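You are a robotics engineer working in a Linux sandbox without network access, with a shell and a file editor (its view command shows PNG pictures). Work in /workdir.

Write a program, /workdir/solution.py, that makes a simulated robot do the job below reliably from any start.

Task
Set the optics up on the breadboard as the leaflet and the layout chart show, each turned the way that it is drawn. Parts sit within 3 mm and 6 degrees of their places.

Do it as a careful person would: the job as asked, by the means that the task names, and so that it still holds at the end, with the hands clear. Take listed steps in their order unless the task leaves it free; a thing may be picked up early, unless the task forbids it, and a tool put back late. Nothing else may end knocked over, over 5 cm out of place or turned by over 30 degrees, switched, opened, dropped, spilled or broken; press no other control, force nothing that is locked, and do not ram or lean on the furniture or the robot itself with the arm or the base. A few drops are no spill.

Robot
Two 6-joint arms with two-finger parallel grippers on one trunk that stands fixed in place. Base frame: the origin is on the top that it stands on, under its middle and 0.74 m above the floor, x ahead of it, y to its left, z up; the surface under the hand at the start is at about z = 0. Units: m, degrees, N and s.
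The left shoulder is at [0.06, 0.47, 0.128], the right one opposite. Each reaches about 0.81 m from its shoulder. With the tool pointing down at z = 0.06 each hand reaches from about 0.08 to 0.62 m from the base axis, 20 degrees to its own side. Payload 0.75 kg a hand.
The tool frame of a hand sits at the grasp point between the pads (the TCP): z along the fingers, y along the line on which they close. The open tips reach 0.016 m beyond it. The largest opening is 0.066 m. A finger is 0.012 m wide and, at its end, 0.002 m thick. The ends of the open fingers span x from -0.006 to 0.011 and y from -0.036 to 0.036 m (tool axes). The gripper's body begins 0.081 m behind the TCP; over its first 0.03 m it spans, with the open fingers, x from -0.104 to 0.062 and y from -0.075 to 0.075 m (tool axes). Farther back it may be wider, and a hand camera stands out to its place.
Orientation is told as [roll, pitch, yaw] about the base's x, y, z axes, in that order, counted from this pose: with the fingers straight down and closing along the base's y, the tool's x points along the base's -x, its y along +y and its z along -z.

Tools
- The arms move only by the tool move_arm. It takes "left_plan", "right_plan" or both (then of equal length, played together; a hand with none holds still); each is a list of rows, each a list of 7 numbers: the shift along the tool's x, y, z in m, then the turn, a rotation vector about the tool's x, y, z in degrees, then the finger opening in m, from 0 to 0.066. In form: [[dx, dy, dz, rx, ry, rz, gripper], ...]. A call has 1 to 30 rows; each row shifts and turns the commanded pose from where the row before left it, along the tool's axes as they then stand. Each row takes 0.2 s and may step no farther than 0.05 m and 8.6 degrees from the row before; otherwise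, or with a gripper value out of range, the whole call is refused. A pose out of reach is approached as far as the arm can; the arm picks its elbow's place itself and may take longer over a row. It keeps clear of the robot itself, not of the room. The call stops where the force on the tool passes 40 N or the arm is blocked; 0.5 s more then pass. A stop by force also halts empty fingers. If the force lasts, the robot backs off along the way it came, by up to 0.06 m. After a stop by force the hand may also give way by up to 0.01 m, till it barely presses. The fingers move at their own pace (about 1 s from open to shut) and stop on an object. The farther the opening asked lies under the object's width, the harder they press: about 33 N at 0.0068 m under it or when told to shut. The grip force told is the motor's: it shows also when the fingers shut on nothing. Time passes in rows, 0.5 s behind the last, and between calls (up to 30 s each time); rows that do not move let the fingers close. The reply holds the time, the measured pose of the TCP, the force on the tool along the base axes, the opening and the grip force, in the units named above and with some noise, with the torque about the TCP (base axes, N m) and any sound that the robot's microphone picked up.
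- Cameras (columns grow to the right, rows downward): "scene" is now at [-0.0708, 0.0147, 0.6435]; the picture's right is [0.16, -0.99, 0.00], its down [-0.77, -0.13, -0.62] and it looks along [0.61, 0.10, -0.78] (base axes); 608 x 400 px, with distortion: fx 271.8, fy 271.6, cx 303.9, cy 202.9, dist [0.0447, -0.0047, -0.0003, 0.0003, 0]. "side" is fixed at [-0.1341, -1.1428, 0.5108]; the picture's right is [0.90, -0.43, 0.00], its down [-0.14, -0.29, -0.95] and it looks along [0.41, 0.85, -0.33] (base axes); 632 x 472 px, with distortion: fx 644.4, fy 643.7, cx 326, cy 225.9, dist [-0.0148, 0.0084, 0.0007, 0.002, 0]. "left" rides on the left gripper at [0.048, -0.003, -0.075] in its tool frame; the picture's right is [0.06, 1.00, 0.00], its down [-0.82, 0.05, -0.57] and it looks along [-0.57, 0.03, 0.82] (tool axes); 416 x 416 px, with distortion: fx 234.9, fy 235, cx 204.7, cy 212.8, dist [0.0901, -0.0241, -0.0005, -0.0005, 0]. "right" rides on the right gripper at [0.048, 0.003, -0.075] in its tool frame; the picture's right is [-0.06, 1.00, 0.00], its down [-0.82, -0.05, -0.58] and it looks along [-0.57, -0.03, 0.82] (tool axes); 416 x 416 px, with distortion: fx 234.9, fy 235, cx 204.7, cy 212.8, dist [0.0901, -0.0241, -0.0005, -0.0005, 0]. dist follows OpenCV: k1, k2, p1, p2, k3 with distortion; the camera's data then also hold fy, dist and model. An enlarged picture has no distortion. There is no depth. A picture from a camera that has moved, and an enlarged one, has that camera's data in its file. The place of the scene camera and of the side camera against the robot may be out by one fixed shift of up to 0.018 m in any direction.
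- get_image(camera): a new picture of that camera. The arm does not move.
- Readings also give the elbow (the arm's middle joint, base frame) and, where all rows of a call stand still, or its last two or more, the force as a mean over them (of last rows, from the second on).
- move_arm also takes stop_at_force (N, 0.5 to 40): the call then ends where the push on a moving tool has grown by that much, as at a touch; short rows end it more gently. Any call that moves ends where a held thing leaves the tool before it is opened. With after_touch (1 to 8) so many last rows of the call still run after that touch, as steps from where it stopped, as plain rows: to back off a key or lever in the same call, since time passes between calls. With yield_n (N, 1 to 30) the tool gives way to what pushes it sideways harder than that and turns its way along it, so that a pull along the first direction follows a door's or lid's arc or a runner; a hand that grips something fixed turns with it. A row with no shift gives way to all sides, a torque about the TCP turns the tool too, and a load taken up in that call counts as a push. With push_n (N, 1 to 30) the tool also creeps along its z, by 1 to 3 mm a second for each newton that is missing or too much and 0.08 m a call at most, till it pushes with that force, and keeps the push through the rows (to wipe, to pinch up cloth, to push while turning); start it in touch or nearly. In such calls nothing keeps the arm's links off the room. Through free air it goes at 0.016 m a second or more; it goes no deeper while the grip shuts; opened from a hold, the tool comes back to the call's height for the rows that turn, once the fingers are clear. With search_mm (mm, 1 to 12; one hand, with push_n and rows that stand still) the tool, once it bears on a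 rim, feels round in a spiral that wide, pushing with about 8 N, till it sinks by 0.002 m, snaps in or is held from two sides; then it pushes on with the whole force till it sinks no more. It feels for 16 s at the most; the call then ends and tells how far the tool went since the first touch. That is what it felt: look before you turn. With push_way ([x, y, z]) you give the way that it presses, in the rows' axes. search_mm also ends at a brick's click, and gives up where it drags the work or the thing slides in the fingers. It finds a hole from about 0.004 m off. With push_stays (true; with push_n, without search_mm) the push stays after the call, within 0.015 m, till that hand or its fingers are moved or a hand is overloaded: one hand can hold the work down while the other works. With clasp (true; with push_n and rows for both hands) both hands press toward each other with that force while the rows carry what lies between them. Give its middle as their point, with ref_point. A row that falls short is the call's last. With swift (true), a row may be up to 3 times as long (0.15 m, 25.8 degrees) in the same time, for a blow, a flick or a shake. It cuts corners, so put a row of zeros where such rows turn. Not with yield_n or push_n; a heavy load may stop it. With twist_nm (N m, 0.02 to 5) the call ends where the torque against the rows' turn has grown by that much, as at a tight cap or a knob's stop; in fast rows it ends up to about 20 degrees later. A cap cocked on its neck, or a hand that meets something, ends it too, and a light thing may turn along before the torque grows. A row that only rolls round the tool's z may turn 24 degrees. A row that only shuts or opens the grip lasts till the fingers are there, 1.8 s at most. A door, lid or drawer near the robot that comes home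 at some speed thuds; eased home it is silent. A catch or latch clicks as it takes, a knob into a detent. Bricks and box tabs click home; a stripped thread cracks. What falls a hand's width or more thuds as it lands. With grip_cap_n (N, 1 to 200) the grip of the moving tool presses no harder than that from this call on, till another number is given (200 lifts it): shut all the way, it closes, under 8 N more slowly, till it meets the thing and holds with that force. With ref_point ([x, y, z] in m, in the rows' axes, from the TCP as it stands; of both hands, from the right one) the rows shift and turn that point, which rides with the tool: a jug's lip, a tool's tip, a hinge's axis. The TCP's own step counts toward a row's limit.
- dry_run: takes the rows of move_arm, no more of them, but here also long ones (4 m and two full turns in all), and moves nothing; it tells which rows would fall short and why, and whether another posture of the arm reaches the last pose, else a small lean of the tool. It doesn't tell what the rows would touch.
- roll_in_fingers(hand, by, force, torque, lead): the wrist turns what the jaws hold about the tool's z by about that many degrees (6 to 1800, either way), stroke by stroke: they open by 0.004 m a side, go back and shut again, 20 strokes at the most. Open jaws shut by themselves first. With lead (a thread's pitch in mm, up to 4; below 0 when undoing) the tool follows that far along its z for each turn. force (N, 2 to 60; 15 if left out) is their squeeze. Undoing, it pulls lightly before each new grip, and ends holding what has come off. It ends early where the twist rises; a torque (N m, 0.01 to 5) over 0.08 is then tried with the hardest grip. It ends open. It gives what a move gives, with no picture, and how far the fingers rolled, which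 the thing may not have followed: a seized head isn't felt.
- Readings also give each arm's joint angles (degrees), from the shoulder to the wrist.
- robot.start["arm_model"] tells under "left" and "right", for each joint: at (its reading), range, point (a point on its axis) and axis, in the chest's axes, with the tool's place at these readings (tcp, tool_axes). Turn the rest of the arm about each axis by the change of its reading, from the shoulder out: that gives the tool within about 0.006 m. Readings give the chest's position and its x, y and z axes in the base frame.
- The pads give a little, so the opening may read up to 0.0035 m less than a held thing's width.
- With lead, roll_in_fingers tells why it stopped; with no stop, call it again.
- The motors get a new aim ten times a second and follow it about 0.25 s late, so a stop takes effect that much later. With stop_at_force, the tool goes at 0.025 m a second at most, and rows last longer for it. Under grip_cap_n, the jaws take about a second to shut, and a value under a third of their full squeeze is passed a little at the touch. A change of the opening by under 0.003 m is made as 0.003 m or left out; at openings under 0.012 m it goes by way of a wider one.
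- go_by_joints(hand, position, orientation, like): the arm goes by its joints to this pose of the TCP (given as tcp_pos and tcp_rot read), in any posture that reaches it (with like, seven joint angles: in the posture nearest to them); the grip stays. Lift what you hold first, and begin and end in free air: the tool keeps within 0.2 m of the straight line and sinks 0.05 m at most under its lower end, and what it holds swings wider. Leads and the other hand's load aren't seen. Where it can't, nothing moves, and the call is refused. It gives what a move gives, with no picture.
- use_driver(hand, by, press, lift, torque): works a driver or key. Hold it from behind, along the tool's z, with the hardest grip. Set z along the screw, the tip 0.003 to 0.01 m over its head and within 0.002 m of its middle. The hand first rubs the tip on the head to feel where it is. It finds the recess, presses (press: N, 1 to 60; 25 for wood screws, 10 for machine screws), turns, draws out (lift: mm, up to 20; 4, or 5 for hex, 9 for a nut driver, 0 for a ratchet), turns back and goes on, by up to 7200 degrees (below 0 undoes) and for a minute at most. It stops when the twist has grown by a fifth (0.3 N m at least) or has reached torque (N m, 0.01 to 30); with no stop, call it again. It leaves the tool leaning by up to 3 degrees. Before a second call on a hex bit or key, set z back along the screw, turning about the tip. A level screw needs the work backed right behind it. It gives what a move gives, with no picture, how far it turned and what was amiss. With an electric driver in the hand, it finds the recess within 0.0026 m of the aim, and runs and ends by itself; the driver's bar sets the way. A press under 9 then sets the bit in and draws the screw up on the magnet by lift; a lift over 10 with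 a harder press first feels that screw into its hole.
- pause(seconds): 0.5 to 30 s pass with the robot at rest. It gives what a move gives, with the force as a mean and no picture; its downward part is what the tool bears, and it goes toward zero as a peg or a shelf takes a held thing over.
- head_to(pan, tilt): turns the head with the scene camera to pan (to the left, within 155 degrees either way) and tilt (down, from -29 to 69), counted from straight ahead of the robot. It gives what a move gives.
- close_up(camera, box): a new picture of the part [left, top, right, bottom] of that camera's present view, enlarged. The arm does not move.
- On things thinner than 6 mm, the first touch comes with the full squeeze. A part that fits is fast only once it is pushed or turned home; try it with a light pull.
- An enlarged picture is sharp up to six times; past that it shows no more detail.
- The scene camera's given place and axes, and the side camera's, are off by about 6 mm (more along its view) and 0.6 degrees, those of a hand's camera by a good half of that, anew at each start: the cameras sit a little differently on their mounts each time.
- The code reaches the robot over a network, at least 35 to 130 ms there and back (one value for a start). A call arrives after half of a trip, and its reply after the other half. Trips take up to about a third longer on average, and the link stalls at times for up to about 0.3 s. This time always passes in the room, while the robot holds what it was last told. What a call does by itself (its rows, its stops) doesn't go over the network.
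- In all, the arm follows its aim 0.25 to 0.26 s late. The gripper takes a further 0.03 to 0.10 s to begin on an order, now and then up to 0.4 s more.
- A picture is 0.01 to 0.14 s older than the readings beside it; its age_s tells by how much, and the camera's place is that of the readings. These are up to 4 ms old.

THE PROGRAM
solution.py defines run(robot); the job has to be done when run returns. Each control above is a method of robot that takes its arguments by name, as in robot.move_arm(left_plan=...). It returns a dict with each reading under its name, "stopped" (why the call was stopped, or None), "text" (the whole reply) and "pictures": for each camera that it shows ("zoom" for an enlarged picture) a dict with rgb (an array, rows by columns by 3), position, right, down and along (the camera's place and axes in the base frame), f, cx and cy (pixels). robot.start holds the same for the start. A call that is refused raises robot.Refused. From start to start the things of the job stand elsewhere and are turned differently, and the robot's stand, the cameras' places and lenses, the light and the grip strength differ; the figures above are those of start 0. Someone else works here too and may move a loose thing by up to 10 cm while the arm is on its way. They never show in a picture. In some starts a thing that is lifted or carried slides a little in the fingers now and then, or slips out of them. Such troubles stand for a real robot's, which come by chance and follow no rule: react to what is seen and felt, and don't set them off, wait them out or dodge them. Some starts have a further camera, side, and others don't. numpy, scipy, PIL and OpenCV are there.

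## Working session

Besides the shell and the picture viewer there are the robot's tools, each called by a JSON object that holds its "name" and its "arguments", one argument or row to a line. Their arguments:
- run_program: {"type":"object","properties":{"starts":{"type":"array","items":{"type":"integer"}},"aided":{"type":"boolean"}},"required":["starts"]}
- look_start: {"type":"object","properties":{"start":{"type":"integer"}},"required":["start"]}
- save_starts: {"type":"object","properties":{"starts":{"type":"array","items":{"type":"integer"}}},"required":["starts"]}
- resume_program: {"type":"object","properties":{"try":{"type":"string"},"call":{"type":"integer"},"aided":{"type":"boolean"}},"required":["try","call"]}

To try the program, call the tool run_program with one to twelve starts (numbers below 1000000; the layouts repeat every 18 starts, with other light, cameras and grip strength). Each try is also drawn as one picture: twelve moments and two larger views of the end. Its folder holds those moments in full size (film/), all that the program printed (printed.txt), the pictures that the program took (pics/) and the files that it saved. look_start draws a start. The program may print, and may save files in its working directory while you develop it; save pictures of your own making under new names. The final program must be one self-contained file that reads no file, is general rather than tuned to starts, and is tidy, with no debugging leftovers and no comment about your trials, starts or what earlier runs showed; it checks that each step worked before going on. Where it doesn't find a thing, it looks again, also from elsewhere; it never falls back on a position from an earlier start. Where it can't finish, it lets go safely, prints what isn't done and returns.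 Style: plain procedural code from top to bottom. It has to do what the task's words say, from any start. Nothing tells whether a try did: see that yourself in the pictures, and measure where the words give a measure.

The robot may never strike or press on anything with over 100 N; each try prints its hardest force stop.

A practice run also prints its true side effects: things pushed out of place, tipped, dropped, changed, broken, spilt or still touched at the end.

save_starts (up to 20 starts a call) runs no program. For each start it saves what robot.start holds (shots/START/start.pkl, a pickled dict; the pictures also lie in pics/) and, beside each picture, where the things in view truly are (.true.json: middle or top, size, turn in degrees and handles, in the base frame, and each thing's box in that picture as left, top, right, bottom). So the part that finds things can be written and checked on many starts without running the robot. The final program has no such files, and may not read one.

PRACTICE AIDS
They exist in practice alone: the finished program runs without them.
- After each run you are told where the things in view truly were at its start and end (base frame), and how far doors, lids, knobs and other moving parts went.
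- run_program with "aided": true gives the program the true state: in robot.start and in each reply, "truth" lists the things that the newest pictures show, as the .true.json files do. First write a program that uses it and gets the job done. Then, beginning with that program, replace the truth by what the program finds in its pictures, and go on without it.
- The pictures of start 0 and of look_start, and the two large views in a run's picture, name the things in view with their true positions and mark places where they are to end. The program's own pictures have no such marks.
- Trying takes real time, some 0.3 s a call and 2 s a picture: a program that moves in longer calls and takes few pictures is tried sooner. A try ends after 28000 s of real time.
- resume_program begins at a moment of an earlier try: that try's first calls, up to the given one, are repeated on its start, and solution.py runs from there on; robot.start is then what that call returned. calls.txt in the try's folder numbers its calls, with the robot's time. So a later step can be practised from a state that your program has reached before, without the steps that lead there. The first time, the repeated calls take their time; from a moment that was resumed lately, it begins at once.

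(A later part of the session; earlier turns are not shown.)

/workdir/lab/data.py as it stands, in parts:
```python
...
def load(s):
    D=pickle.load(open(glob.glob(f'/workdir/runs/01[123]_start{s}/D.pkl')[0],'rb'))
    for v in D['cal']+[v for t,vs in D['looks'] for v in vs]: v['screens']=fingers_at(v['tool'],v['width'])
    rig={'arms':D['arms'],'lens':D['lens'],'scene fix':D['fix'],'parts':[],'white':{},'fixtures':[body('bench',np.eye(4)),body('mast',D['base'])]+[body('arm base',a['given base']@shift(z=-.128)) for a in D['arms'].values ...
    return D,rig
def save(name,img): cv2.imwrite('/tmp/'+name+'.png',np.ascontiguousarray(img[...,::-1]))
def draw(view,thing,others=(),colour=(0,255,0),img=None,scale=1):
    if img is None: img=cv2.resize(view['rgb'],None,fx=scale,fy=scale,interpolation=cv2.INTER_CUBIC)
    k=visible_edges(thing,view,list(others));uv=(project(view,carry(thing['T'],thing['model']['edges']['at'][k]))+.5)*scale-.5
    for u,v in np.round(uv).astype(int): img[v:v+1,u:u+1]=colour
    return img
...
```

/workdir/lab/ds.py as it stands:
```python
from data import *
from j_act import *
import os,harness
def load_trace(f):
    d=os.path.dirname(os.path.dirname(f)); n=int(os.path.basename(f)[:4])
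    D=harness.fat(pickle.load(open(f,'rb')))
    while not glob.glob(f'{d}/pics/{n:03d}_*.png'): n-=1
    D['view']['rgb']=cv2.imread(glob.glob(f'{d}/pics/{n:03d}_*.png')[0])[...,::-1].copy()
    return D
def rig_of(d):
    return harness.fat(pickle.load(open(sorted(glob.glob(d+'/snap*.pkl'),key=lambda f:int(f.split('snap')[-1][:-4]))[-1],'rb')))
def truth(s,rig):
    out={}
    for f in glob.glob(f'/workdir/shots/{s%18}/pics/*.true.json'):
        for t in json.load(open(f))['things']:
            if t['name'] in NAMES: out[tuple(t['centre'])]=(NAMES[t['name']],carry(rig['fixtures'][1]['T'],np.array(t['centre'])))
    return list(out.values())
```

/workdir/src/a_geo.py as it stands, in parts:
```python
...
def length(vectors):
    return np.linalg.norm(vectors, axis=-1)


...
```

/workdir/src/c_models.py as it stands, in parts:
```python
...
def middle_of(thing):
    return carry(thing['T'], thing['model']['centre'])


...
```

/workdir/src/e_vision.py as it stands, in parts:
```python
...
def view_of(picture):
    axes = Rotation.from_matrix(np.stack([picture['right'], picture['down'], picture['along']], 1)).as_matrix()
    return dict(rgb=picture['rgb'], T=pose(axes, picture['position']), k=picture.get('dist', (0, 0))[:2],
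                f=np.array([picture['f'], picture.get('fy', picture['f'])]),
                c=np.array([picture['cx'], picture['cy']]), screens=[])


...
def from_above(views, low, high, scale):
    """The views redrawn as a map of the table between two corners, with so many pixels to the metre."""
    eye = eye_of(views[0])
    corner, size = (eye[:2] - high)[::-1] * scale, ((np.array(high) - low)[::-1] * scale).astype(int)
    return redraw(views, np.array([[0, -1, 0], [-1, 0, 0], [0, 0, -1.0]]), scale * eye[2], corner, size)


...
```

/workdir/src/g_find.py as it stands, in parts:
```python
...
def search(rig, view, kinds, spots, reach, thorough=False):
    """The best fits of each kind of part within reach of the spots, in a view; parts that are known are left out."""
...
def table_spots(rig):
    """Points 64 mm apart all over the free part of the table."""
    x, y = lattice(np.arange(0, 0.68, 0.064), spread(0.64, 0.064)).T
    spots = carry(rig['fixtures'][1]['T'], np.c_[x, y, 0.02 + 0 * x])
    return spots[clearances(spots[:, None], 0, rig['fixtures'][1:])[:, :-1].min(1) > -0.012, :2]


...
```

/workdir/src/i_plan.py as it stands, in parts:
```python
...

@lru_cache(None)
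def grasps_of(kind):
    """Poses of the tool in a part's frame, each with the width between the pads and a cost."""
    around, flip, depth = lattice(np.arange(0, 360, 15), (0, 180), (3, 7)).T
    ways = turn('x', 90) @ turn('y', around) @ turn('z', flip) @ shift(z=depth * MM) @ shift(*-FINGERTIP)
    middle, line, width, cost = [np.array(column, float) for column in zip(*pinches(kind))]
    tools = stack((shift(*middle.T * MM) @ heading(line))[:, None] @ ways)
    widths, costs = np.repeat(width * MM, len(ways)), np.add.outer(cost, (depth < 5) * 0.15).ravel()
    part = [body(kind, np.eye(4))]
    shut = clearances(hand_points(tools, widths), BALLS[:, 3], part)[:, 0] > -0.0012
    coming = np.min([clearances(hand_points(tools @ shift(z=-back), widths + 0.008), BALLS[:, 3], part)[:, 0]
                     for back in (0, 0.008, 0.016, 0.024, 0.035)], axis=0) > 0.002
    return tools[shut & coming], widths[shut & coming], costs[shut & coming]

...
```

View /workdir/runs/023_start12/film.png

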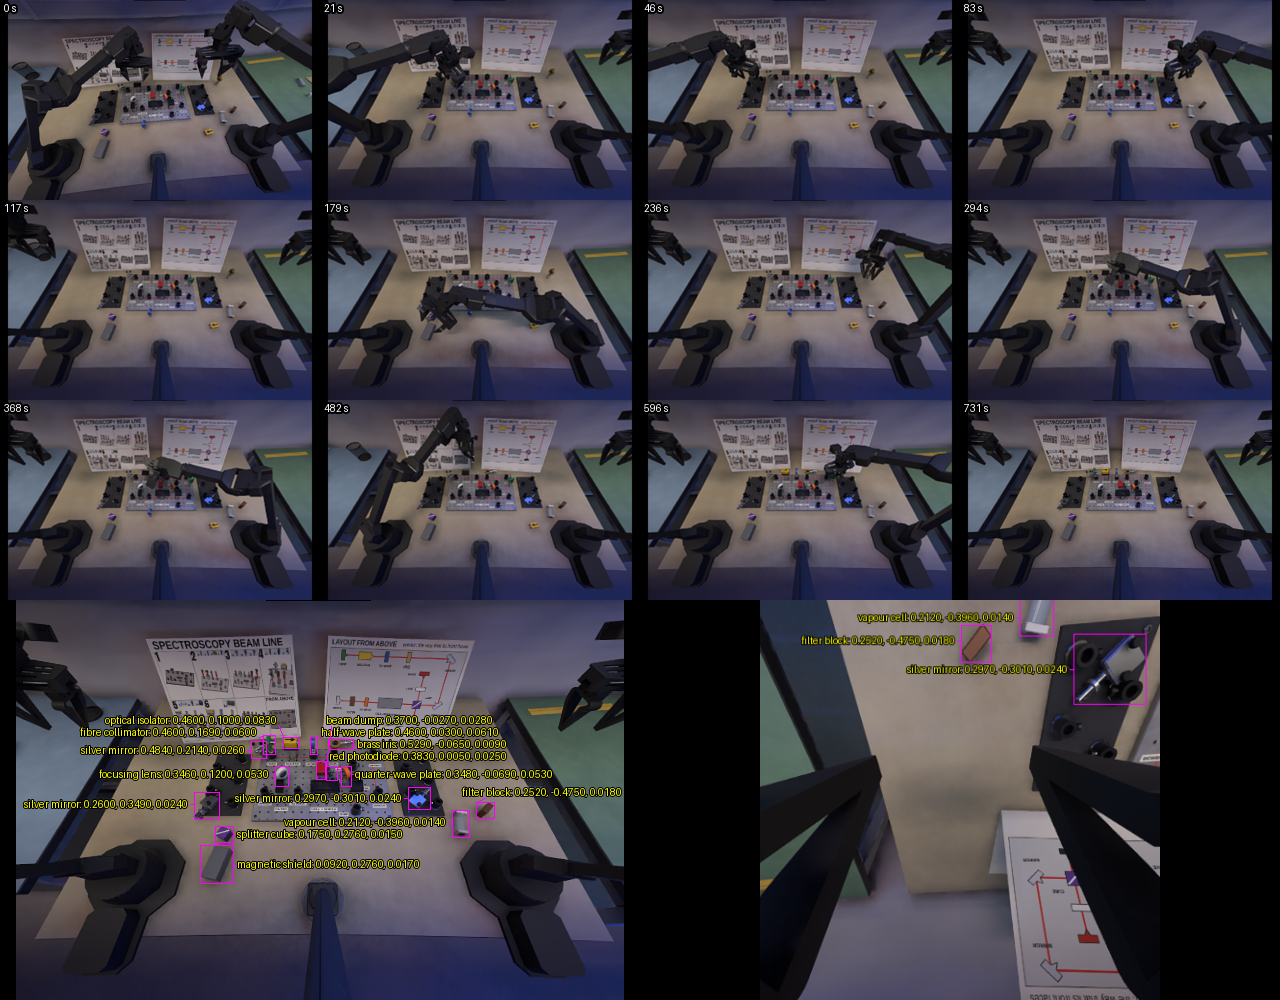

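```bash
cd /workdir/lab; ls; cat p1.py data.py ds1.py jam.py l.sh m.py ed.py; ls ../shots; ls ../shots/0 ../shots/0/pics
```

```text
__pycache__
build.py
data.py
ds.py
ds1.py
ed.py
g1.py
g2.py
g3.py
g4.py
gt.py
gt0.pkl
gt1.pkl
gt2.pkl
gt3.pkl
gt4.pkl
gt5.pkl
gt6.pkl
gt7.pkl
gt8.pkl
gt9.pkl
harness.py
jam.py
l.sh
m.py
p1.py
s1.py
s2.py
s3.py
s4.py
s5.py
solution_v1.py
wrapper.py
from data import *
from i_plan import *
def setup(s):
    D,rig=load(s);M=from_above(D['tiles'],(-.45,-.8),(.5,.8),1600);G=pickle.load(open(f'gt{s}.pkl','rb'));find_easels(rig,M)
    rig['parts']=[body(k,T,mark=None) for k,T,q in G];[a.update(failures=[]) for a in rig['arms'].values()];return rig
import i_plan
i_plan.robot_agrees=lambda rig,arm,tools: guard_room(joints_for(arm,tools)).min()>0
def main(s):
    rig=setup(s);out=[];t0=time.time()
    for goal in GOALS:
        log=[]
        for n in range(8):
            if any(in_place(p,goal) for p in rig['parts']): break
            t=time.time();m=min((plan(rig,p,goal) for p in rig['parts'] if p['kind']==goal['kind'] and not installed(p)),key=lambda m:m['cost'])
            if m['cost']==np.inf: log.append('FAIL');break
            for d in range(3):
                if m.get('blocker'): log.append('blk:'+m['blocker']['kind'][:4]);m=plan(rig,m['blocker'],None)
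            if m['cost']==np.inf: log.append('FAILb');break
            a=m['part']['T']@m['grasp'];b=m['T']@m['grasp']
            log.append(f"{m['arm']['hand'][0]}{m['cost']:.1f}/{m['moves']} {np.degrees(np.arccos(-a[2,2])):.0f}>{np.degrees(np.arccos(-b[2,2])):.0f}"+(f" {time.time()-t:.0f}s" if time.time()-t>5 else ''));m['part']['T']=m['T']
        out.append(goal['kind'][:4]+' '+','.join(log))
    print(s,round(time.time()-t0),' | '.join(out),flush=True)
if __name__=='__main__':
    for s in sys.argv[1:]: main(int(s))
import sys,time,pickle,glob,json; sys.path.insert(0,'/workdir/src')
from f_calibrate import *
np.set_printoptions(linewidth=200,suppress=True,precision=2)
NAMES={'fibre collimator':'fibre collimator','half-wave plate':'half-wave plate','brass iris':'iris','silver mirror':'mirror','quarter-wave plate':'quarter-wave plate','focusing lens':'lens','red photodiode':'photodiode','beam dump':'beam dump','optical isolator':'isolator','splitter cube':'splitter cube','vapour cell':'vapour cell','magnetic shield':'shield','filter block':'filter'}
def load(s):
    D=pickle.load(open(glob.glob(f'/workdir/runs/01[123]_start{s}/D.pkl')[0],'rb'))
    for v in D['cal']+[v for t,vs in D['looks'] for v in vs]: v['screens']=fingers_at(v['tool'],v['width'])
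    rig={'arms':D['arms'],'lens':D['lens'],'scene fix':D['fix'],'parts':[],'white':{},'fixtures':[body('bench',np.eye(4)),body('mast',D['base'])]+[body('arm base',a['given base']@shift(z=-.128)) for a in D['arms'].values()]}
    return D,rig
def save(name,img): cv2.imwrite('/tmp/'+name+'.png',np.ascontiguousarray(img[...,::-1]))
def draw(view,thing,others=(),colour=(0,255,0),img=None,scale=1):
    if img is None: img=cv2.resize(view['rgb'],None,fx=scale,fy=scale,interpolation=cv2.INTER_CUBIC)
    k=visible_edges(thing,view,list(others));uv=(project(view,carry(thing['T'],thing['model']['edges']['at'][k]))+.5)*scale-.5
    for u,v in np.round(uv).astype(int): img[v:v+1,u:u+1]=colour
    return img
def sheet(imgs,cols,size):
    imgs=[cv2.resize(i,size,interpolation=cv2.INTER_AREA) for i in imgs];imgs+=[0*imgs[0]]*(-len(imgs)%cols)
    return np.vstack([np.hstack(imgs[i:i+cols]) for i in range(0,len(imgs),cols)])
from ds import *
def feats(rig,thing,view,others):
    model=thing['model'];edges=model['edges'];k=visible_edges(thing,view,others)
    if len(k)<5: return None
    ppm=pixels_per_metre(view,middle_of(thing));tol=max(1.0,0.0005*ppm)
    _,miss,sure,weight=edge_terms(thing,k,view,tol)
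    eye=carry(inverse(thing['T']),eye_of(view));rays=unit(eye-edges['at'][k]);across=np.cross(edges['way'][k],rays)
    seen=3*weight*length(across);found=sure*(np.abs(miss)<tol)
    behind=eye+1.3*(edges['at'][k]-eye)
    outer=~(shadowed(model,behind+0.002*unit(across),eye)&shadowed(model,behind-0.002*unit(across),eye))
    M=inverse(view['T'])@thing['T'];uv,nr=edge_normals(view,carry(M,edges['at'][k]),edges['way'][k]@M[:3,:3].T)
    old=np.zeros(len(k),bool)
    for o in others:
        j=visible_edges(o,view,[]);e=o['model']['edges'];M=inverse(view['T'])@o['T']
        if not len(j): continue
        u2,n2=edge_normals(view,carry(M,e['at'][j]),e['way'][j]@M[:3,:3].T)
        d=uv[:,None]-u2
        old|=((np.abs((d*n2).sum(-1))<0.0012*ppm)&(length(d)<0.0025*ppm)&(np.abs(nr@n2.T)>0.97)).any(1)
    f=lambda m:(seen[m].sum(),(seen*found)[m].sum()/max(1e-9,seen[m].sum()))
    sc=judge(rig,thing,view,others);paint=sc if thing['kind']=='mirror' or upright(thing['T']) else (sc+10)/.85
    pen=clearances(carry(thing['T'],outline_of(thing['kind']))[None],0,others[:1])[0]*1e3
    return [*f(outer&~old),*f(outer&old),*f(~outer),paint-seen@(found-0.3),sc,thing['share'],*pen]
rows=[]
for d in sorted(glob.glob('/workdir/runs/02[02]*')+glob.glob('/workdir/runs/017*')):
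    rig=rig_of(d);tr=truth(int(d.split('start')[1]),rig)
    for f in sorted(glob.glob(d+'/dbg/*exam.pkl')+glob.glob(d+'/dbg/*look.pkl')):
        D=load_trace(f);t=D['thing']
        x=feats(rig,t,D['view'],D['others'])
        if x is None: continue
        ok=any(k==t['kind'] and length(p-middle_of(t))<0.012 for k,p in tr) or any(g['kind']==t['kind'] and length(g['T'][:3,3]-t['T'][:3,3])<.004 for g in GOALS)
        rows.append((f,t['kind'],ok,x))
pickle.dump(rows,open('/tmp/ds1.pkl','wb'))
import sys,glob,re,cv2,numpy as np
imgs=[]
for run in sys.argv[1:]:
  for d in sorted(glob.glob(f'/workdir/runs/{run}*')):
    L=open(d+'/log.txt').read().split('\n'); seen=set(); mv=None
    for i,l in enumerate(L):
        if 'MOVE' in l: mv=i
        if 'does not go in' in l and mv not in seen:
            seen.add(mv); g=[int(re.match(r'\[(\d+)',x)[1]) for x in L[mv:i] if '] grip ' in x]
            print(d[-10:],re.sub(' +',' ',L[mv])[:130],g)
            for n in (g[0],g[2],g[-1]):
                f=glob.glob(f'{d}/dbg/{n:04d}_grip.jpg')[0]; im=cv2.imread(f); cv2.putText(im,d[-7:]+' %d'%n,(3,12),0,.45,(0,255,255),1); imgs.append(cv2.resize(im,(280,280),interpolation=cv2.INTER_AREA))
imgs+=[0*imgs[0]]*(-len(imgs)%6)
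cv2.imwrite('/tmp/m.png',np.vstack([np.hstack(imgs[i:i+6]) for i in range(0,len(imgs),6)]))
#!/bin/bash
# brief log
for d in /workdir/runs/$1*; do echo "== $d"; grep "MOVE\|placed\|PRINT\|TEXT\|change\|lost\|REFUSED" $d/log.txt -h | grep -v "None stops so far" | sed 's/the commanded pose is now.*//; s/out of reach, approached as far as the arm can//' | tr -s ' ' | awk '/MOVE/{if(l)print l; l=$0; sub(/ from.* to /," to ",l); next} /placed/{sub(/.*placed/,"");print l" =>"$0; l=""; next} {if(l)print l; l=""; print}' | sed 's/MOVE //; s/cost //; s/ up1.00//; s/tilt //' | cut -c1-150; done
import sys,glob,cv2,numpy as np
# m.py run cols size names...
run,cols,size=sys.argv[1],int(sys.argv[2]),int(sys.argv[3]);imgs=[]
d=glob.glob(f'/workdir/runs/{run}*')[0]
for n in sys.argv[4:]:
    for f in sorted(glob.glob(f'{d}/dbg/{n.zfill(4) if n.isdigit() else n}*.jpg')):
        i=cv2.resize(cv2.imread(f),(size,size),interpolation=cv2.INTER_AREA);cv2.putText(i,f.split('/')[-1][:-4],(3,12),0,.45,(0,255,255),1);imgs.append(i)
imgs+=[0*imgs[0]]*(-len(imgs)%cols)
cv2.imwrite('/tmp/m.png',np.vstack([np.hstack(imgs[i:i+cols]) for i in range(0,len(imgs),cols)]))
import sys
def sub(f,a,b,n=1):
    p='/workdir/src/'+f; s=open(p).read()
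    assert s.count(a)>=1,(f,a)
    assert n==0 or s.count(a)==n,(f,a,s.count(a))
    open(p,'w').write(s.replace(a,b))
def fn(f,name,new):
    """replace a whole top-level function"""
    p='/workdir/src/'+f; s=open(p).read()
    i=s.index('\ndef '+name+'(')+1; j=s.find('\n\n\n',i)
    s=s[:i]+new.strip('\n')+(s[j:] if j>0 else '\n')
    open(p,'w').write(s)
0
1
10
11
12
13
14
15
16
17
2
3
4
5
6
7
8
9
../shots/0:
pics
start.pkl

../shots/0/pics:
000_left.json
000_left.png
000_left.true.json
000_right.json
000_right.png
000_right.true.json
000_scene.json
000_scene.png
000_scene.true.json
000_side.json
000_side.png
000_side.true.json
```

```bash
cd /workdir/lab; export OMP_NUM_THREADS=1 OPENBLAS_NUM_THREADS=1; sed -i "s/n=int(os.path.basename(f)\[:4\])/n=int(os.path.basename(f)[:4])+1/" ds.py
cat > /tmp/t.py <<'E'
import sys; sys.path.insert(0,'/workdir/lab')
from ds import *
for d in sorted(glob.glob('/workdir/runs/02[02]*')):
    fs=sorted(glob.glob(d+'/dbg/*look.pkl'))
    out=[]
    for f in fs[::max(1,len(fs)//6)]:
        D=load_trace(f);j=cv2.imread(f[:-3]+'jpg')[...,::-1]
        out.append(round(float(np.median(np.abs(j.astype(int)-D['view']['rgb']))),1) if j.shape==D['view']['rgb'].shape else 'shape')
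    print(d,out,len(glob.glob(d+'/pics/*.png')),open(d+'/calls.txt').read().count('dry_run'))
E
python /tmp/t.py
```

```text
/workdir/runs/020_start7 [35.0, 22.0, 50.0, 43.0, 57.0, 38.0, 29.0] 341 14
/workdir/runs/020_start9 [54.0, 30.0, 31.0, 'shape', 33.0, 'shape', 38.0] 237 6
/workdir/runs/022_start0 [46.0, 30.0, 49.0, 'shape', 'shape', 53.0, 62.0] 378 3
/workdir/runs/022_start1 [76.0, 'shape', 43.0, 'shape', 53.0, 30.0, 59.0] 256 2
/workdir/runs/022_start2 [52.0, 27.0, 58.0, 47.0, 87.0, 82.0, 21.0] 504 7
/workdir/runs/022_start3 [67.0, 'shape', 'shape', 39.0, 22.0, 37.0] 295 1
/workdir/runs/022_start4 [41.0, 'shape', 40.0, 65.0, 29.0, 'shape', 35.0] 359 0
/workdir/runs/022_start5 [45.0, 46.0, 91.0, 29.0, 42.0, 'shape', 48.0] 462 2
```

```bash
cd /workdir/lab; export OMP_NUM_THREADS=1 OPENBLAS_NUM_THREADS=1; d=../runs/022_start2; ls $d/pics/*.png | sed 's/.*\///' | sort -n | tail -5; grep -c "close_up\|get_image" $d/calls.txt; tail -2 $d/calls.txt; ls $d/pics/*.png | sed 's/.*\///' | sort -n | sed -n '25,45p' | tr '\n' ' '; grep "close_up\|get_image" $d/calls.txt | sed -n '21,41p' | tr '\n' ';'
```

```text
2323_zoom.png
2324_zoom.png
2327_zoom.png
2331_zoom.png
2338_zoom.png
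500
2270 2910.6 s pause
2271 2914.6 s move_arm
028_zoom.png 029_zoom.png 030_zoom.png 031_zoom.png 035_left.png 039_left.png 042_left.png 046_left.png 050_left.png 053_left.png 057_left.png 060_left.png 067_right.png 070_right.png 074_right.png 078_right.png 081_right.png 085_right.png 088_right.png 095_zoom.png 099_zoom.png 26 16.0 s close_up;27 16.1 s close_up;28 16.2 s close_up;29 16.3 s close_up;32 22.1 s get_image;35 26.7 s get_image;38 30.2 s get_image;41 34.9 s get_image;44 39.7 s get_image;47 43.3 s get_image;50 47.5 s get_image;53 51.0 s get_image;58 60.7 s get_image;61 65.2 s get_image;64 68.7 s get_image;67 73.4 s get_image;70 78.2 s get_image;73 81.5 s get_image;76 84.7 s get_image;81 101.6 s close_up;84 109.4 s close_up;
```

```bash
cd /workdir/lab; export OMP_NUM_THREADS=1 OPENBLAS_NUM_THREADS=1; python - <<'E'
s=open('ds.py').read()
a=s.index('def load_trace');b=s.index('def rig_of')
s=s[:a]+'''@lru_cache(None)
def picmap(d):
    calls=[int(l.split()[0]) for l in open(d+'/calls.txt') if 'close_up' in l or 'get_image' in l]
    pics=sorted((f for f in glob.glob(d+'/pics/*.png') if not os.path.basename(f).startswith('000_')),key=lambda f:int(os.path.basename(f).split('_')[0]))
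    return dict(zip(calls,pics))
def load_trace(f):
    d=os.path.dirname(os.path.dirname(f)); n=int(os.path.basename(f)[:4])
    D=harness.fat(pickle.load(open(f,'rb')))
    if 'views' in D: return D
    while n not in picmap(d): n-=1
    D['view']['rgb']=cv2.imread(picmap(d)[n])[...,::-1].copy()
    return D
'''+s[b:]
open('ds.py','w').write(s)
E
python /tmp/t.py; time python ds1.py
```

```text
/workdir/runs/020_start7 [1.0, 1.0, 1.0, 1.0, 1.0, 1.0, 1.0] 341 14
/workdir/runs/020_start9 [1.0, 1.0, 1.0, 1.0, 1.0, 1.0, 1.0] 237 6
/workdir/runs/022_start0 [1.0, 1.0, 1.0, 1.0, 1.0, 1.0, 1.0] 378 3
/workdir/runs/022_start1 [1.0, 1.0, 1.0, 1.0, 1.0, 1.0, 1.0] 256 2
/workdir/runs/022_start2 [1.0, 1.0, 1.0, 1.0, 1.0, 1.0, 1.0] 504 7
/workdir/runs/022_start3 [1.0, 1.0, 1.0, 1.0, 1.0, 1.0] 295 1
/workdir/runs/022_start4 [1.0, 1.0, 1.0, 1.0, 1.0, 1.0, 1.0] 359 0
/workdir/runs/022_start5 [1.0, 1.0, 1.0, 1.0, 1.0, 1.0, 1.0] 462 2
real	0m26.887s
user	0m26.018s
sys	0m0.610s
```

```bash
cd /workdir/lab; export OMP_NUM_THREADS=1 OPENBLAS_NUM_THREADS=1; cat > /tmp/t.py <<'E'
import pickle,numpy as np,matplotlib
E
python /tmp/t.py; cat > /tmp/t.py <<'E'
import pickle,numpy as np
np.set_printoptions(linewidth=200,suppress=True,precision=2)
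R=pickle.load(open('/tmp/ds1.pkl','rb'))
print(len(R))
# cols: outer_new len,share, outer_old len,share, inner len,share, paint, score, share, pen_bench, pen_table
for kind in sorted({r[1] for r in R}):
    for ok in (True,False):
        X=np.array([r[3] for r in R if r[1]==kind and r[2]==ok and (ok or 'exam' in r[0])])
        if len(X): print(f'{kind[:10]:10s}',ok,len(X),'outer share',np.percentile(X[:,1],[0,10,50,90,100]),'len',np.percentile(X[:,0],[0,50]).round(),'paint',np.percentile(X[:,6],[0,10,50,90,100]).round(),'pen',np.percentile(X[:,9:].min(1),[0,10,50]).round(1))
E
python /tmp/t.py
```

```text
799
beam dump  True 21 outer share [0.54 0.6  0.72 0.8  0.84] len [143. 197.] paint [15. 18. 37. 42. 45.] pen [-7.4 -7.3 -0.9]
beam dump  False 10 outer share [0.01 0.14 0.26 0.67 0.71] len [ 37. 206.] paint [-38. -17.  13.  41.  42.] pen [-10.5  -9.8  -3.5]
fibre coll True 29 outer share [0.54 0.58 0.65 0.83 0.89] len [114. 170.] paint [-6. 17. 31. 42. 53.] pen [-7.5 -7.2 -0.7]
fibre coll False 3 outer share [0.66 0.67 0.71 0.78 0.8 ] len [132. 160.] paint [25. 26. 30. 39. 41.] pen [-0.5 -0.4  0.4]
filter     True 21 outer share [0.54 0.64 0.74 0.83 0.85] len [ 98. 184.] paint [ 2. 25. 33. 43. 59.] pen [-4.6 -4.3 -1.2]
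filter     False 4 outer share [0.81 0.81 0.84 0.88 0.9 ] len [158. 173.] paint [ 1.  5. 18. 36. 42.] pen [-0.6 -0.4  0.1]
half-wave  True 29 outer share [0.57 0.69 0.77 0.89 0.96] len [ 89. 119.] paint [ 8. 16. 21. 29. 35.] pen [-7.9 -7.1 -1.2]
half-wave  False 3 outer share [0.71 0.72 0.75 0.77 0.78] len [118. 198.] paint [18. 26. 58. 61. 62.] pen [-1.1 -1.1 -1. ]
iris       True 29 outer share [0.65 0.7  0.76 0.83 0.86] len [105. 155.] paint [-5. 22. 44. 60. 66.] pen [-9.  -8.  -0.6]
iris       False 4 outer share [0.51 0.58 0.75 0.78 0.78] len [107. 146.] paint [20. 23. 29. 54. 64.] pen [-0.1 -0.   0.3]
isolator   True 29 outer share [0.58 0.62 0.72 0.82 0.86] len [ 48. 220.] paint [-51.   9.  53.  68.  77.] pen [-4.6 -4.3 -0.5]
isolator   False 5 outer share [0.61 0.64 0.77 0.82 0.82] len [198. 211.] paint [-11.  -6.  55.  60.  61.] pen [-0.7 -0.5  0.1]
lens       True 25 outer share [0.55 0.62 0.72 0.83 0.9 ] len [109. 129.] paint [-26. -13.  15.  24.  31.] pen [-7.6 -7.4 -0.4]
lens       False 5 outer share [0.62 0.64 0.68 0.74 0.75] len [114. 129.] paint [ 4.  9. 19. 21. 21.] pen [-1.1 -1.1 -0.6]
mirror     True 102 outer share [0.44 0.49 0.6  0.71 0.76] len [106. 270.] paint [-18.   3.  16.  32.  47.] pen [-8.  -7.3 -1.1]
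mirror     False 27 outer share [0.04 0.07 0.49 0.66 0.7 ] len [ 33. 243.] paint [-20.  -6.   5.  34.  42.] pen [-28.5 -11.1  -0.7]
photodiode True 28 outer share [0.58 0.62 0.73 0.84 0.87] len [106. 179.] paint [-3.  9. 28. 59. 74.] pen [-7.5 -7.2 -0.9]
photodiode False 3 outer share [0.7  0.71 0.75 0.83 0.85] len [137. 151.] paint [35. 36. 37. 38. 38.] pen [-1.3 -1.3 -1.1]
quarter-wa True 29 outer share [0.6  0.64 0.77 0.86 0.89] len [ 96. 142.] paint [ 8. 17. 27. 38. 46.] pen [-7.4 -7.2 -0.7]
quarter-wa False 4 outer share [0.72 0.72 0.74 0.81 0.83] len [108. 153.] paint [-42. -22.  28.  38.  41.] pen [-1.3 -1.1 -0.2]
shield     True 17 outer share [0.64 0.65 0.77 0.88 0.91] len [155. 242.] paint [-31.   2.  70. 143. 171.] pen [-3.8 -2.9 -1. ]
shield     False 53 outer share [0.   0.03 0.07 0.4  0.75] len [ 18. 123.] paint [-84. -52.  15.  90. 105.] pen [-16.2  -8.8  -5.2]
splitter c True 21 outer share [0.32 0.49 0.84 0.91 0.92] len [  8. 201.] paint [-30. -21.  59.  63.  65.] pen [-4.5 -4.3 -0.4]
splitter c False 5 outer share [0.69 0.72 0.77 0.86 0.9 ] len [180. 222.] paint [13. 17. 57. 62. 63.] pen [-0.4 -0.3 -0.1]
vapour cel True 24 outer share [0.53 0.6  0.75 0.94 0.97] len [ 89. 220.] paint [-19. -11.   8.  16.  21.] pen [-2.4 -2.3 -0.8]
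vapour cel False 7 outer share [0.18 0.2  0.66 0.7  0.7 ] len [ 49. 230.] paint [-9. -6. 10. 13. 15.] pen [-9.  -4.2 -0.2]Traceback (most recent call last):
  File "/tmp/t.py", line 1, in <module>
    import pickle,numpy as np,matplotlib
ModuleNotFoundError: No module named 'matplotlib'
```

```bash
cd /workdir/lab; export OMP_NUM_THREADS=1 OPENBLAS_NUM_THREADS=1; cat > /tmp/t.py <<'E'
import pickle,numpy as np,cv2
np.set_printoptions(linewidth=200,suppress=True,precision=2)
R=pickle.load(open('/tmp/ds1.pkl','rb'))
S=sorted([r for r in R if 0.2<r[3][1]<0.52],key=lambda r:r[3][1])
imgs=[]
for n,r in enumerate(S):
    x=np.array(r[3]);print(n,r[0][14:-4].replace('/dbg',''),r[1][:8],r[2],'new %.0f %.2f old %.0f %.2f inner %.0f %.2f paint %.0f score %.0f share %.2f pen %.0f %.0f'%tuple(x))
    im=cv2.resize(cv2.imread(r[0][:-3]+'jpg'),(200,200),interpolation=cv2.INTER_AREA);cv2.putText(im,f'{n} {r[1][:6]} {x[1]:.2f}',(3,12),0,.45,(0,255,255),1);imgs.append(im)
imgs+=[0*imgs[0]]*(-len(imgs)%8)
cv2.imwrite('/tmp/m.png',np.vstack([np.hstack(imgs[i:i+8]) for i in range(0,len(imgs),8)]))
E
python /tmp/t.py
```

```text
0 022_start5/1130_look splitter False new 8 0.21 old 216 0.51 inner 79 0.89 paint 55 score 145 share 0.56 pen -1 60
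1 022_start4/0169_exam vapour c False new 216 0.21 old 0 0.00 inner 121 0.08 paint -9 score -54 share 0.17 pen 32 -1
2 022_start2/0269_exam beam dum False new 37 0.22 old 24 0.44 inner 154 0.38 paint 1 score 2 share 0.31 pen -9 -9
3 022_start2/0182_exam beam dum False new 57 0.24 old 25 0.49 inner 184 0.27 paint -4 score -17 share 0.27 pen -10 -3
4 017_start7/0756_look mirror False new 164 0.24 old 71 0.54 inner 160 0.25 paint -11 score -12 share 0.24 pen 1 16
5 017_start7/0185_exam mirror False new 52 0.24 old 46 0.79 inner 12 0.13 paint 3 score 21 share 0.16 pen -10 6
6 022_start2/0215_exam shield False new 114 0.24 old 62 0.75 inner 134 0.08 paint -46 score -56 share 0.26 pen -9 3
7 022_start2/0158_exam shield False new 86 0.25 old 12 0.08 inner 79 0.02 paint -54 score -82 share 0.24 pen -9 10
8 017_start7/0238_exam mirror False new 225 0.27 old 46 0.70 inner 88 0.21 paint 5 score 8 share 0.19 pen -10 8
9 022_start5/0150_exam shield False new 89 0.27 old 79 0.64 inner 56 0.01 paint -41 score -38 share 0.21 pen -9 4
10 022_start2/0224_exam beam dum False new 106 0.28 old 73 0.64 inner 199 0.35 paint -15 score 5 share 0.29 pen -8 -1
11 022_start2/0170_exam shield False new 220 0.29 old 53 0.94 inner 132 0.11 paint -20 score -14 share 0.25 pen -6 18
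12 022_start2/0335_exam shield False new 217 0.32 old 5 0.25 inner 54 0.01 paint 92 score 58 share 0.13 pen 60 -4
13 022_start3/1145_look splitter True new 51 0.32 old 173 0.67 inner 79 0.97 paint -29 score 89 share 0.61 pen -4 60
14 022_start5/1426_exam shield False new 236 0.33 old 0 0.00 inner 78 0.01 paint 46 score 31 share 0.23 pen 60 2
15 022_start0/1426_look splitter True new 39 0.34 old 185 0.77 inner 79 0.99 paint -30 score 113 share 0.68 pen -3 60
16 022_start3/0150_exam beam dum False new 178 0.36 old 9 0.21 inner 325 0.39 paint 26 score 65 share 0.23 pen 1 14
17 022_start2/0257_exam shield False new 169 0.37 old 69 0.99 inner 133 0.04 paint 44 score 68 share 0.22 pen -0 14
18 022_start5/1386_exam shield False new 362 0.41 old 0 0.00 inner 216 0.02 paint -37 score -58 share 0.23 pen 60 -2
19 022_start0/1184_look mirror False new 243 0.44 old 14 0.38 inner 297 0.72 paint 10 score 169 share 0.50 pen 51 -0
20 022_start5/0626_look mirror False new 399 0.44 old 0 0.00 inner 222 0.53 paint 40 score 146 share 0.41 pen 60 0
21 020_start9/0121_exam mirror True new 318 0.44 old 45 0.67 inner 302 0.52 paint 47 score 175 share 0.48 pen -1 1
22 017_start7/0787_exam mirror True new 326 0.45 old 0 0.00 inner 420 0.71 paint 14 score 236 share 0.43 pen 23 0
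23 022_start3/0760_look mirror True new 210 0.46 old 18 0.15 inner 314 0.62 paint 19 score 149 share 0.48 pen -7 21
24 022_start2/0122_exam mirror True new 338 0.46 old 2 0.00 inner 435 0.63 paint 8 score 203 share 0.51 pen 1 3
25 017_start7/0138_exam mirror True new 324 0.46 old 0 0.00 inner 419 0.71 paint 14 score 236 share 0.42 pen 23 0
26 022_start4/0145_exam vapour c False new 232 0.46 old 0 0.00 inner 157 0.72 paint -4 score 99 share 0.31 pen 60 0
27 022_start4/1217_look mirror False new 350 0.46 old 0 0.00 inner 418 0.63 paint 12 score 205 share 0.40 pen 32 1
28 022_start1/0531_look mirror True new 220 0.46 old 17 0.15 inner 310 0.54 paint 20 score 127 share 0.44 pen -7 21
29 022_start4/1150_look mirror True new 212 0.46 old 22 0.65 inner 311 0.53 paint 19 score 131 share 0.46 pen -8 22
30 020_start9/0563_look mirror False new 349 0.47 old 0 0.00 inner 279 0.72 paint 15 score 190 share 0.51 pen 60 -1
31 022_start0/1179_look mirror False new 229 0.47 old 30 0.55 inner 300 0.70 paint 9 score 178 share 0.55 pen 51 -0
32 017_start7/0287_exam mirror True new 393 0.48 old 0 0.00 inner 448 0.57 paint 23 score 214 share 0.34 pen 60 -1
33 020_start9/0504_look mirror True new 218 0.48 old 51 0.80 inner 279 0.60 paint 17 score 165 share 0.44 pen -7 21
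34 022_start5/1241_exam shield False new 77 0.48 old 0 0.00 inner 70 0.01 paint 29 score 23 share 0.21 pen -6 8
35 022_start3/0735_look mirror False new 237 0.48 old 27 0.72 inner 331 0.67 paint 9 score 186 share 0.39 pen 60 1
36 017_start7/0312_exam mirror True new 322 0.48 old 0 0.00 inner 388 0.61 paint 21 score 201 share 0.33 pen 60 -1
37 022_start3/1002_look mirror False new 250 0.48 old 0 0.00 inner 297 0.56 paint 8 score 130 share 0.39 pen 60 1
38 020_start7/0668_look mirror False new 256 0.49 old 0 0.00 inner 302 0.65 paint 3 score 157 share 0.53 pen 60 -1
39 022_start3/1035_look mirror True new 233 0.49 old 13 0.35 inner 304 0.57 paint 15 score 140 share 0.46 pen -7 20
40 022_start1/0820_look mirror True new 232 0.49 old 10 0.77 inner 306 0.62 paint 14 score 161 share 0.50 pen -7 21
41 017_start7/0839_exam mirror False new 327 0.49 old 6 0.95 inner 408 0.73 paint 16 score 259 share 0.43 pen 4 0
42 022_start4/1373_look mirror False new 245 0.49 old 10 0.67 inner 300 0.63 paint 15 score 165 share 0.49 pen 58 0
43 022_start5/1138_look splitter True new 95 0.49 old 129 0.75 inner 146 0.83 paint 53 score 207 share 0.64 pen -1 60
44 022_start4/1377_look mirror False new 247 0.50 old 12 0.69 inner 319 0.69 paint 13 score 191 share 0.54 pen 58 -0
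45 022_start5/0708_look mirror True new 237 0.50 old 12 0.43 inner 306 0.67 paint 9 score 172 share 0.47 pen -7 20
46 022_start2/2081_look mirror False new 241 0.50 old 13 0.82 inner 312 0.56 paint 14 score 148 share 0.47 pen 52 -1
47 022_start2/2158_look mirror False new 248 0.50 old 8 0.58 inner 312 0.56 paint 13 score 146 share 0.47 pen 53 -1
48 022_start0/0614_look mirror False new 261 0.50 old 0 0.00 inner 299 0.70 paint 9 score 181 share 0.57 pen 57 0
49 020_start7/0698_look mirror True new 227 0.51 old 5 0.39 inner 292 0.55 paint 6 score 127 share 0.49 pen -7 19
50 017_start7/0910_look mirror True new 241 0.51 old 10 0.19 inner 300 0.67 paint 13 score 174 share 0.50 pen -7 20
51 020_start9/0545_look mirror True new 350 0.51 old 0 0.00 inner 296 0.57 paint 16 score 168 share 0.41 pen 60 -2
52 017_start9/0531_look mirror False new 247 0.51 old 3 0.24 inner 302 0.62 paint 14 score 162 share 0.49 pen -7 21
53 022_start4/1400_look mirror True new 230 0.51 old 7 0.52 inner 305 0.62 paint 12 score 159 share 0.51 pen -7 21
54 020_start7/0192_exam iris False new 284 0.51 old 0 0.00 inner 154 0.67 paint 64 score 143 share 0.47 pen 35 0
55 022_start4/0120_exam beam dum False new 222 0.51 old 0 0.00 inner 403 0.61 paint 24 score 196 share 0.38 pen 60 3
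56 022_start2/2085_look mirror False new 240 0.51 old 22 0.61 inner 296 0.54 paint 12 score 140 share 0.38 pen 55 0
57 020_start7/0862_exam mirror False new 341 0.51 old 0 0.00 inner 327 0.71 paint 13 score 221 share 0.53 pen 42 -1
58 022_start2/2162_look mirror False new 240 0.52 old 22 0.61 inner 296 0.56 paint 12 score 148 share 0.41 pen 55 -0
59 020_start7/0130_exam mirror True new 391 0.52 old 0 0.00 inner 451 0.57 paint 19 score 225 share 0.47 pen 60 -2
60 022_start5/0672_look mirror False new 249 0.52 old 0 0.00 inner 312 0.60 paint 14 score 162 share 0.47 pen 60 0
61 017_start9/0138_exam mirror True new 313 0.52 old 31 0.56 inner 411 0.51 paint 24 score 188 share 0.51 pen 1 -0
```

View /tmp/m.png

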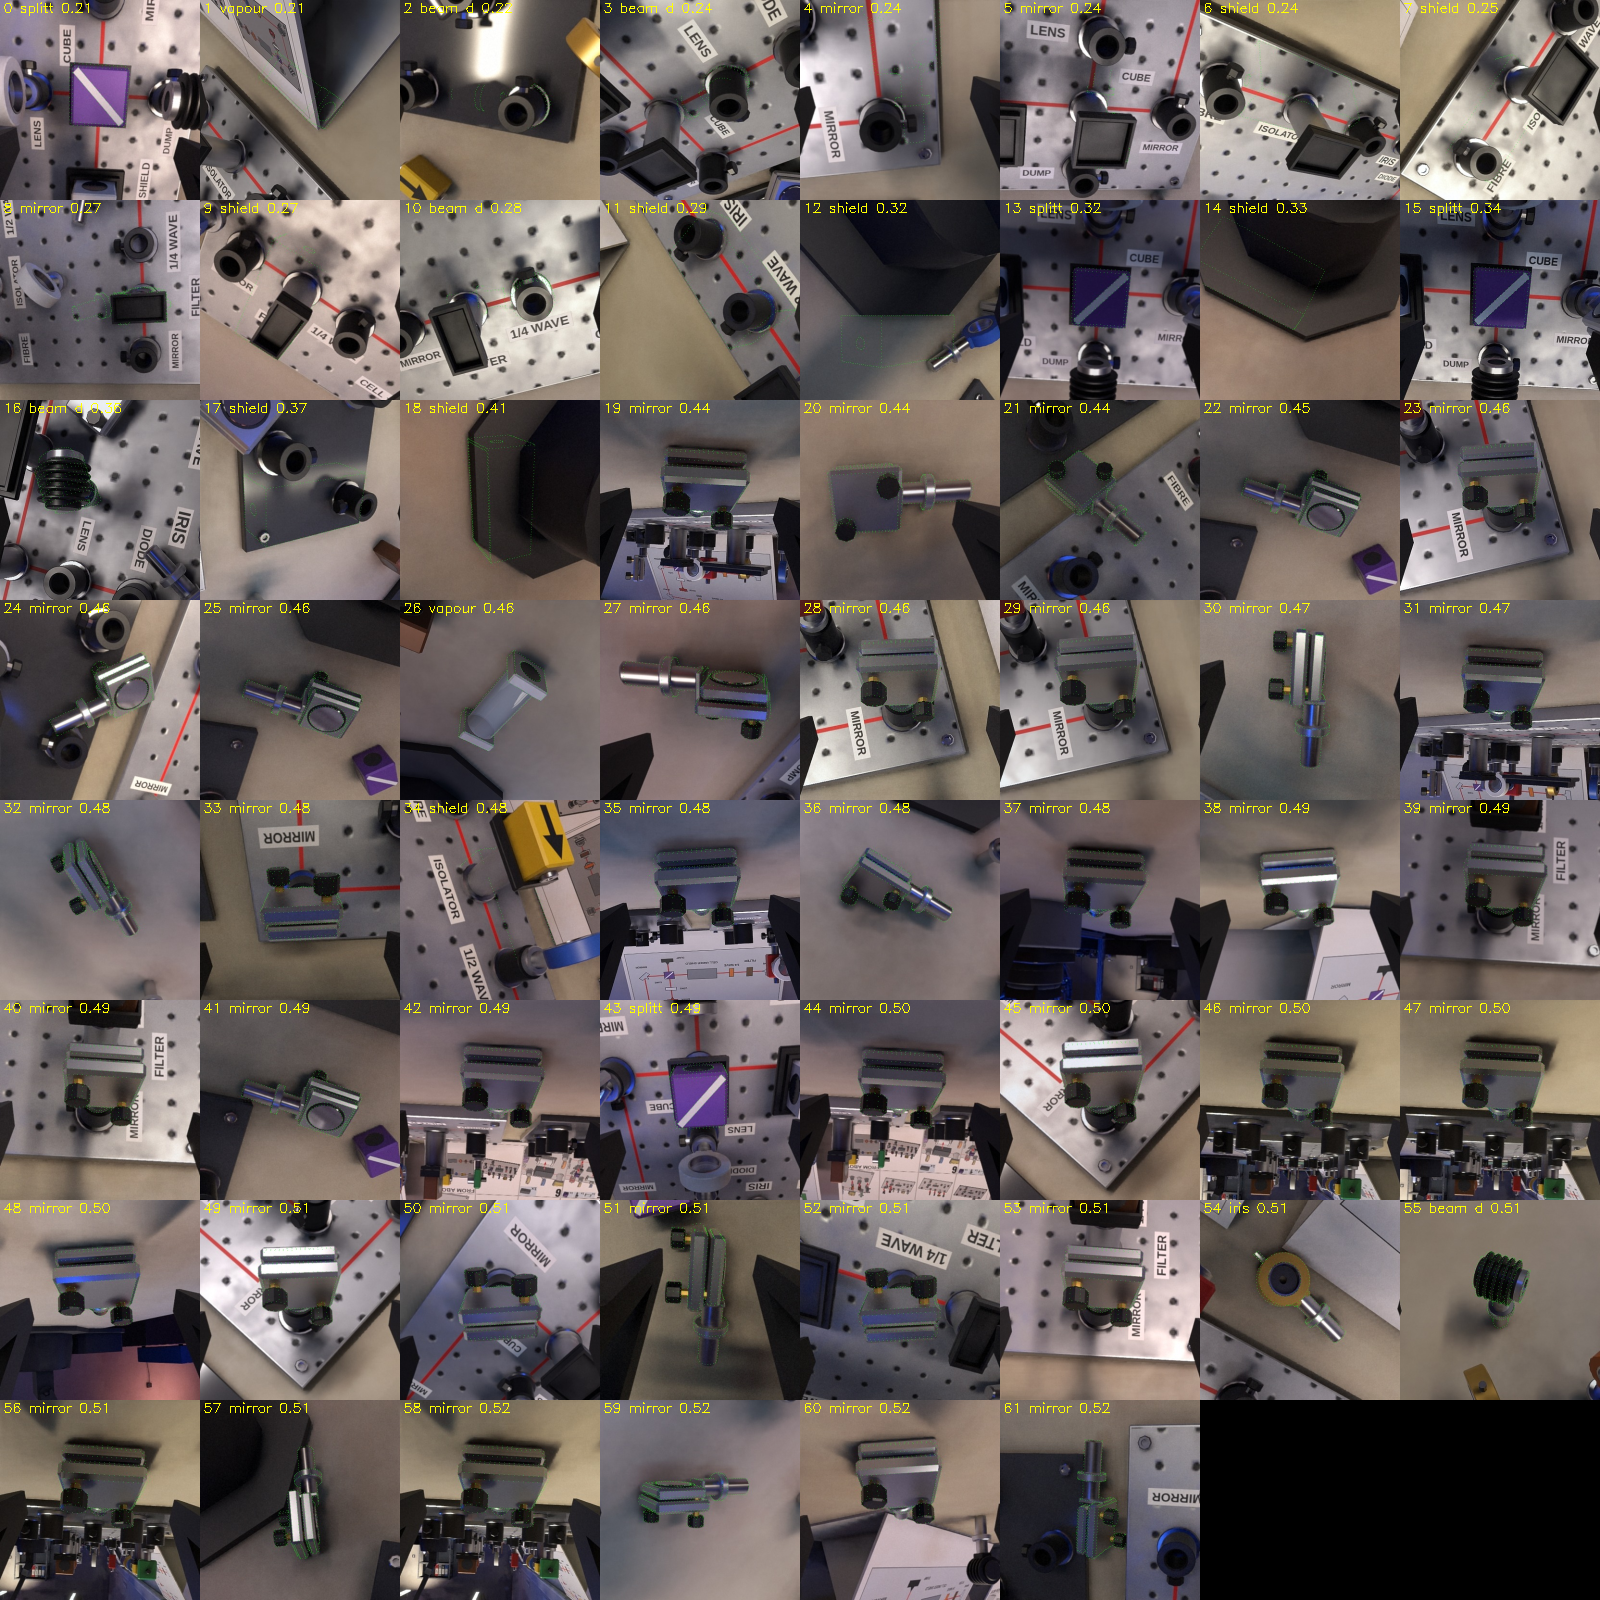

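```bash
cd /workdir/lab; export OMP_NUM_THREADS=1 OPENBLAS_NUM_THREADS=1; cat >> ds.py <<'E'
def pic_view(f,rig):
    j=json.load(open(f[:-3]+'json'));j['rgb']=cv2.imread(f)[...,::-1].copy()
    v=view_of(j);return dict(v,camera='scene',T=rig['scene fix']@v['T'])
def first_map(d,rig):
    P=picmap(d);calls=sorted(P);fs=[]
    for c in calls[4:]:
        if fs and c!=last+1: break
        fs.append(P[c]);last=c
    return from_above([pic_view(f,rig) for f in fs],(-0.45,-0.8),(0.5,0.8),1600)
E
cat > /tmp/t.py <<'E'
import sys; sys.path.insert(0,'/workdir/lab')
from ds import *
d='/workdir/runs/022_start5';rig=rig_of(d);M=first_map(d,rig)
tr=truth(5,rig);p=[p for k,p in tr if k=='shield'][0];print(p, [f['T'][:3,3] for f in rig['fixtures']])
for q in rig['parts']: q['T']=None
f=search(rig,M,['shield'],table_spots(rig),0.032)
for t in f: print(middle_of(t),t['score'],t['share'])
sp=table_spots(rig);print(np.sort(length(sp-p[:2]))[:3])
f2=search(rig,M,['shield'],p[None,:2],0.032)
for t in f2: print(middle_of(t),t['score'],t['share'])
img=M['rgb'].copy()
for t in f+f2[:1]: draw(M,t,img=img)
save('m',cv2.resize(img,None,fx=.6,fy=.6,interpolation=cv2.INTER_AREA))
E
python /tmp/t.py
```

```text
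[-0.3  0.2  0. ] [array([0., 0., 0.]), array([-0.4, -0.1, -0. ]), array([-0.3,  0.4,  0. ]), array([-0.3, -0.5,  0. ]), array([ 0.2,  0.2, -0. ]), array([ 0.2, -0.2, -0. ])]
[-0.3  0.2  0. ] 301.29695297422523 0.7924803521185824
[-0.1  0.1  0. ] 60.64879374557448 0.2077629951627562
[0.  0.  0.1]
[-0.3  0.2  0. ] 301.3337345833893 0.7924860548799421
[-0.3  0.2  0. ] 176.95080029243513 0.5223106564290904
```

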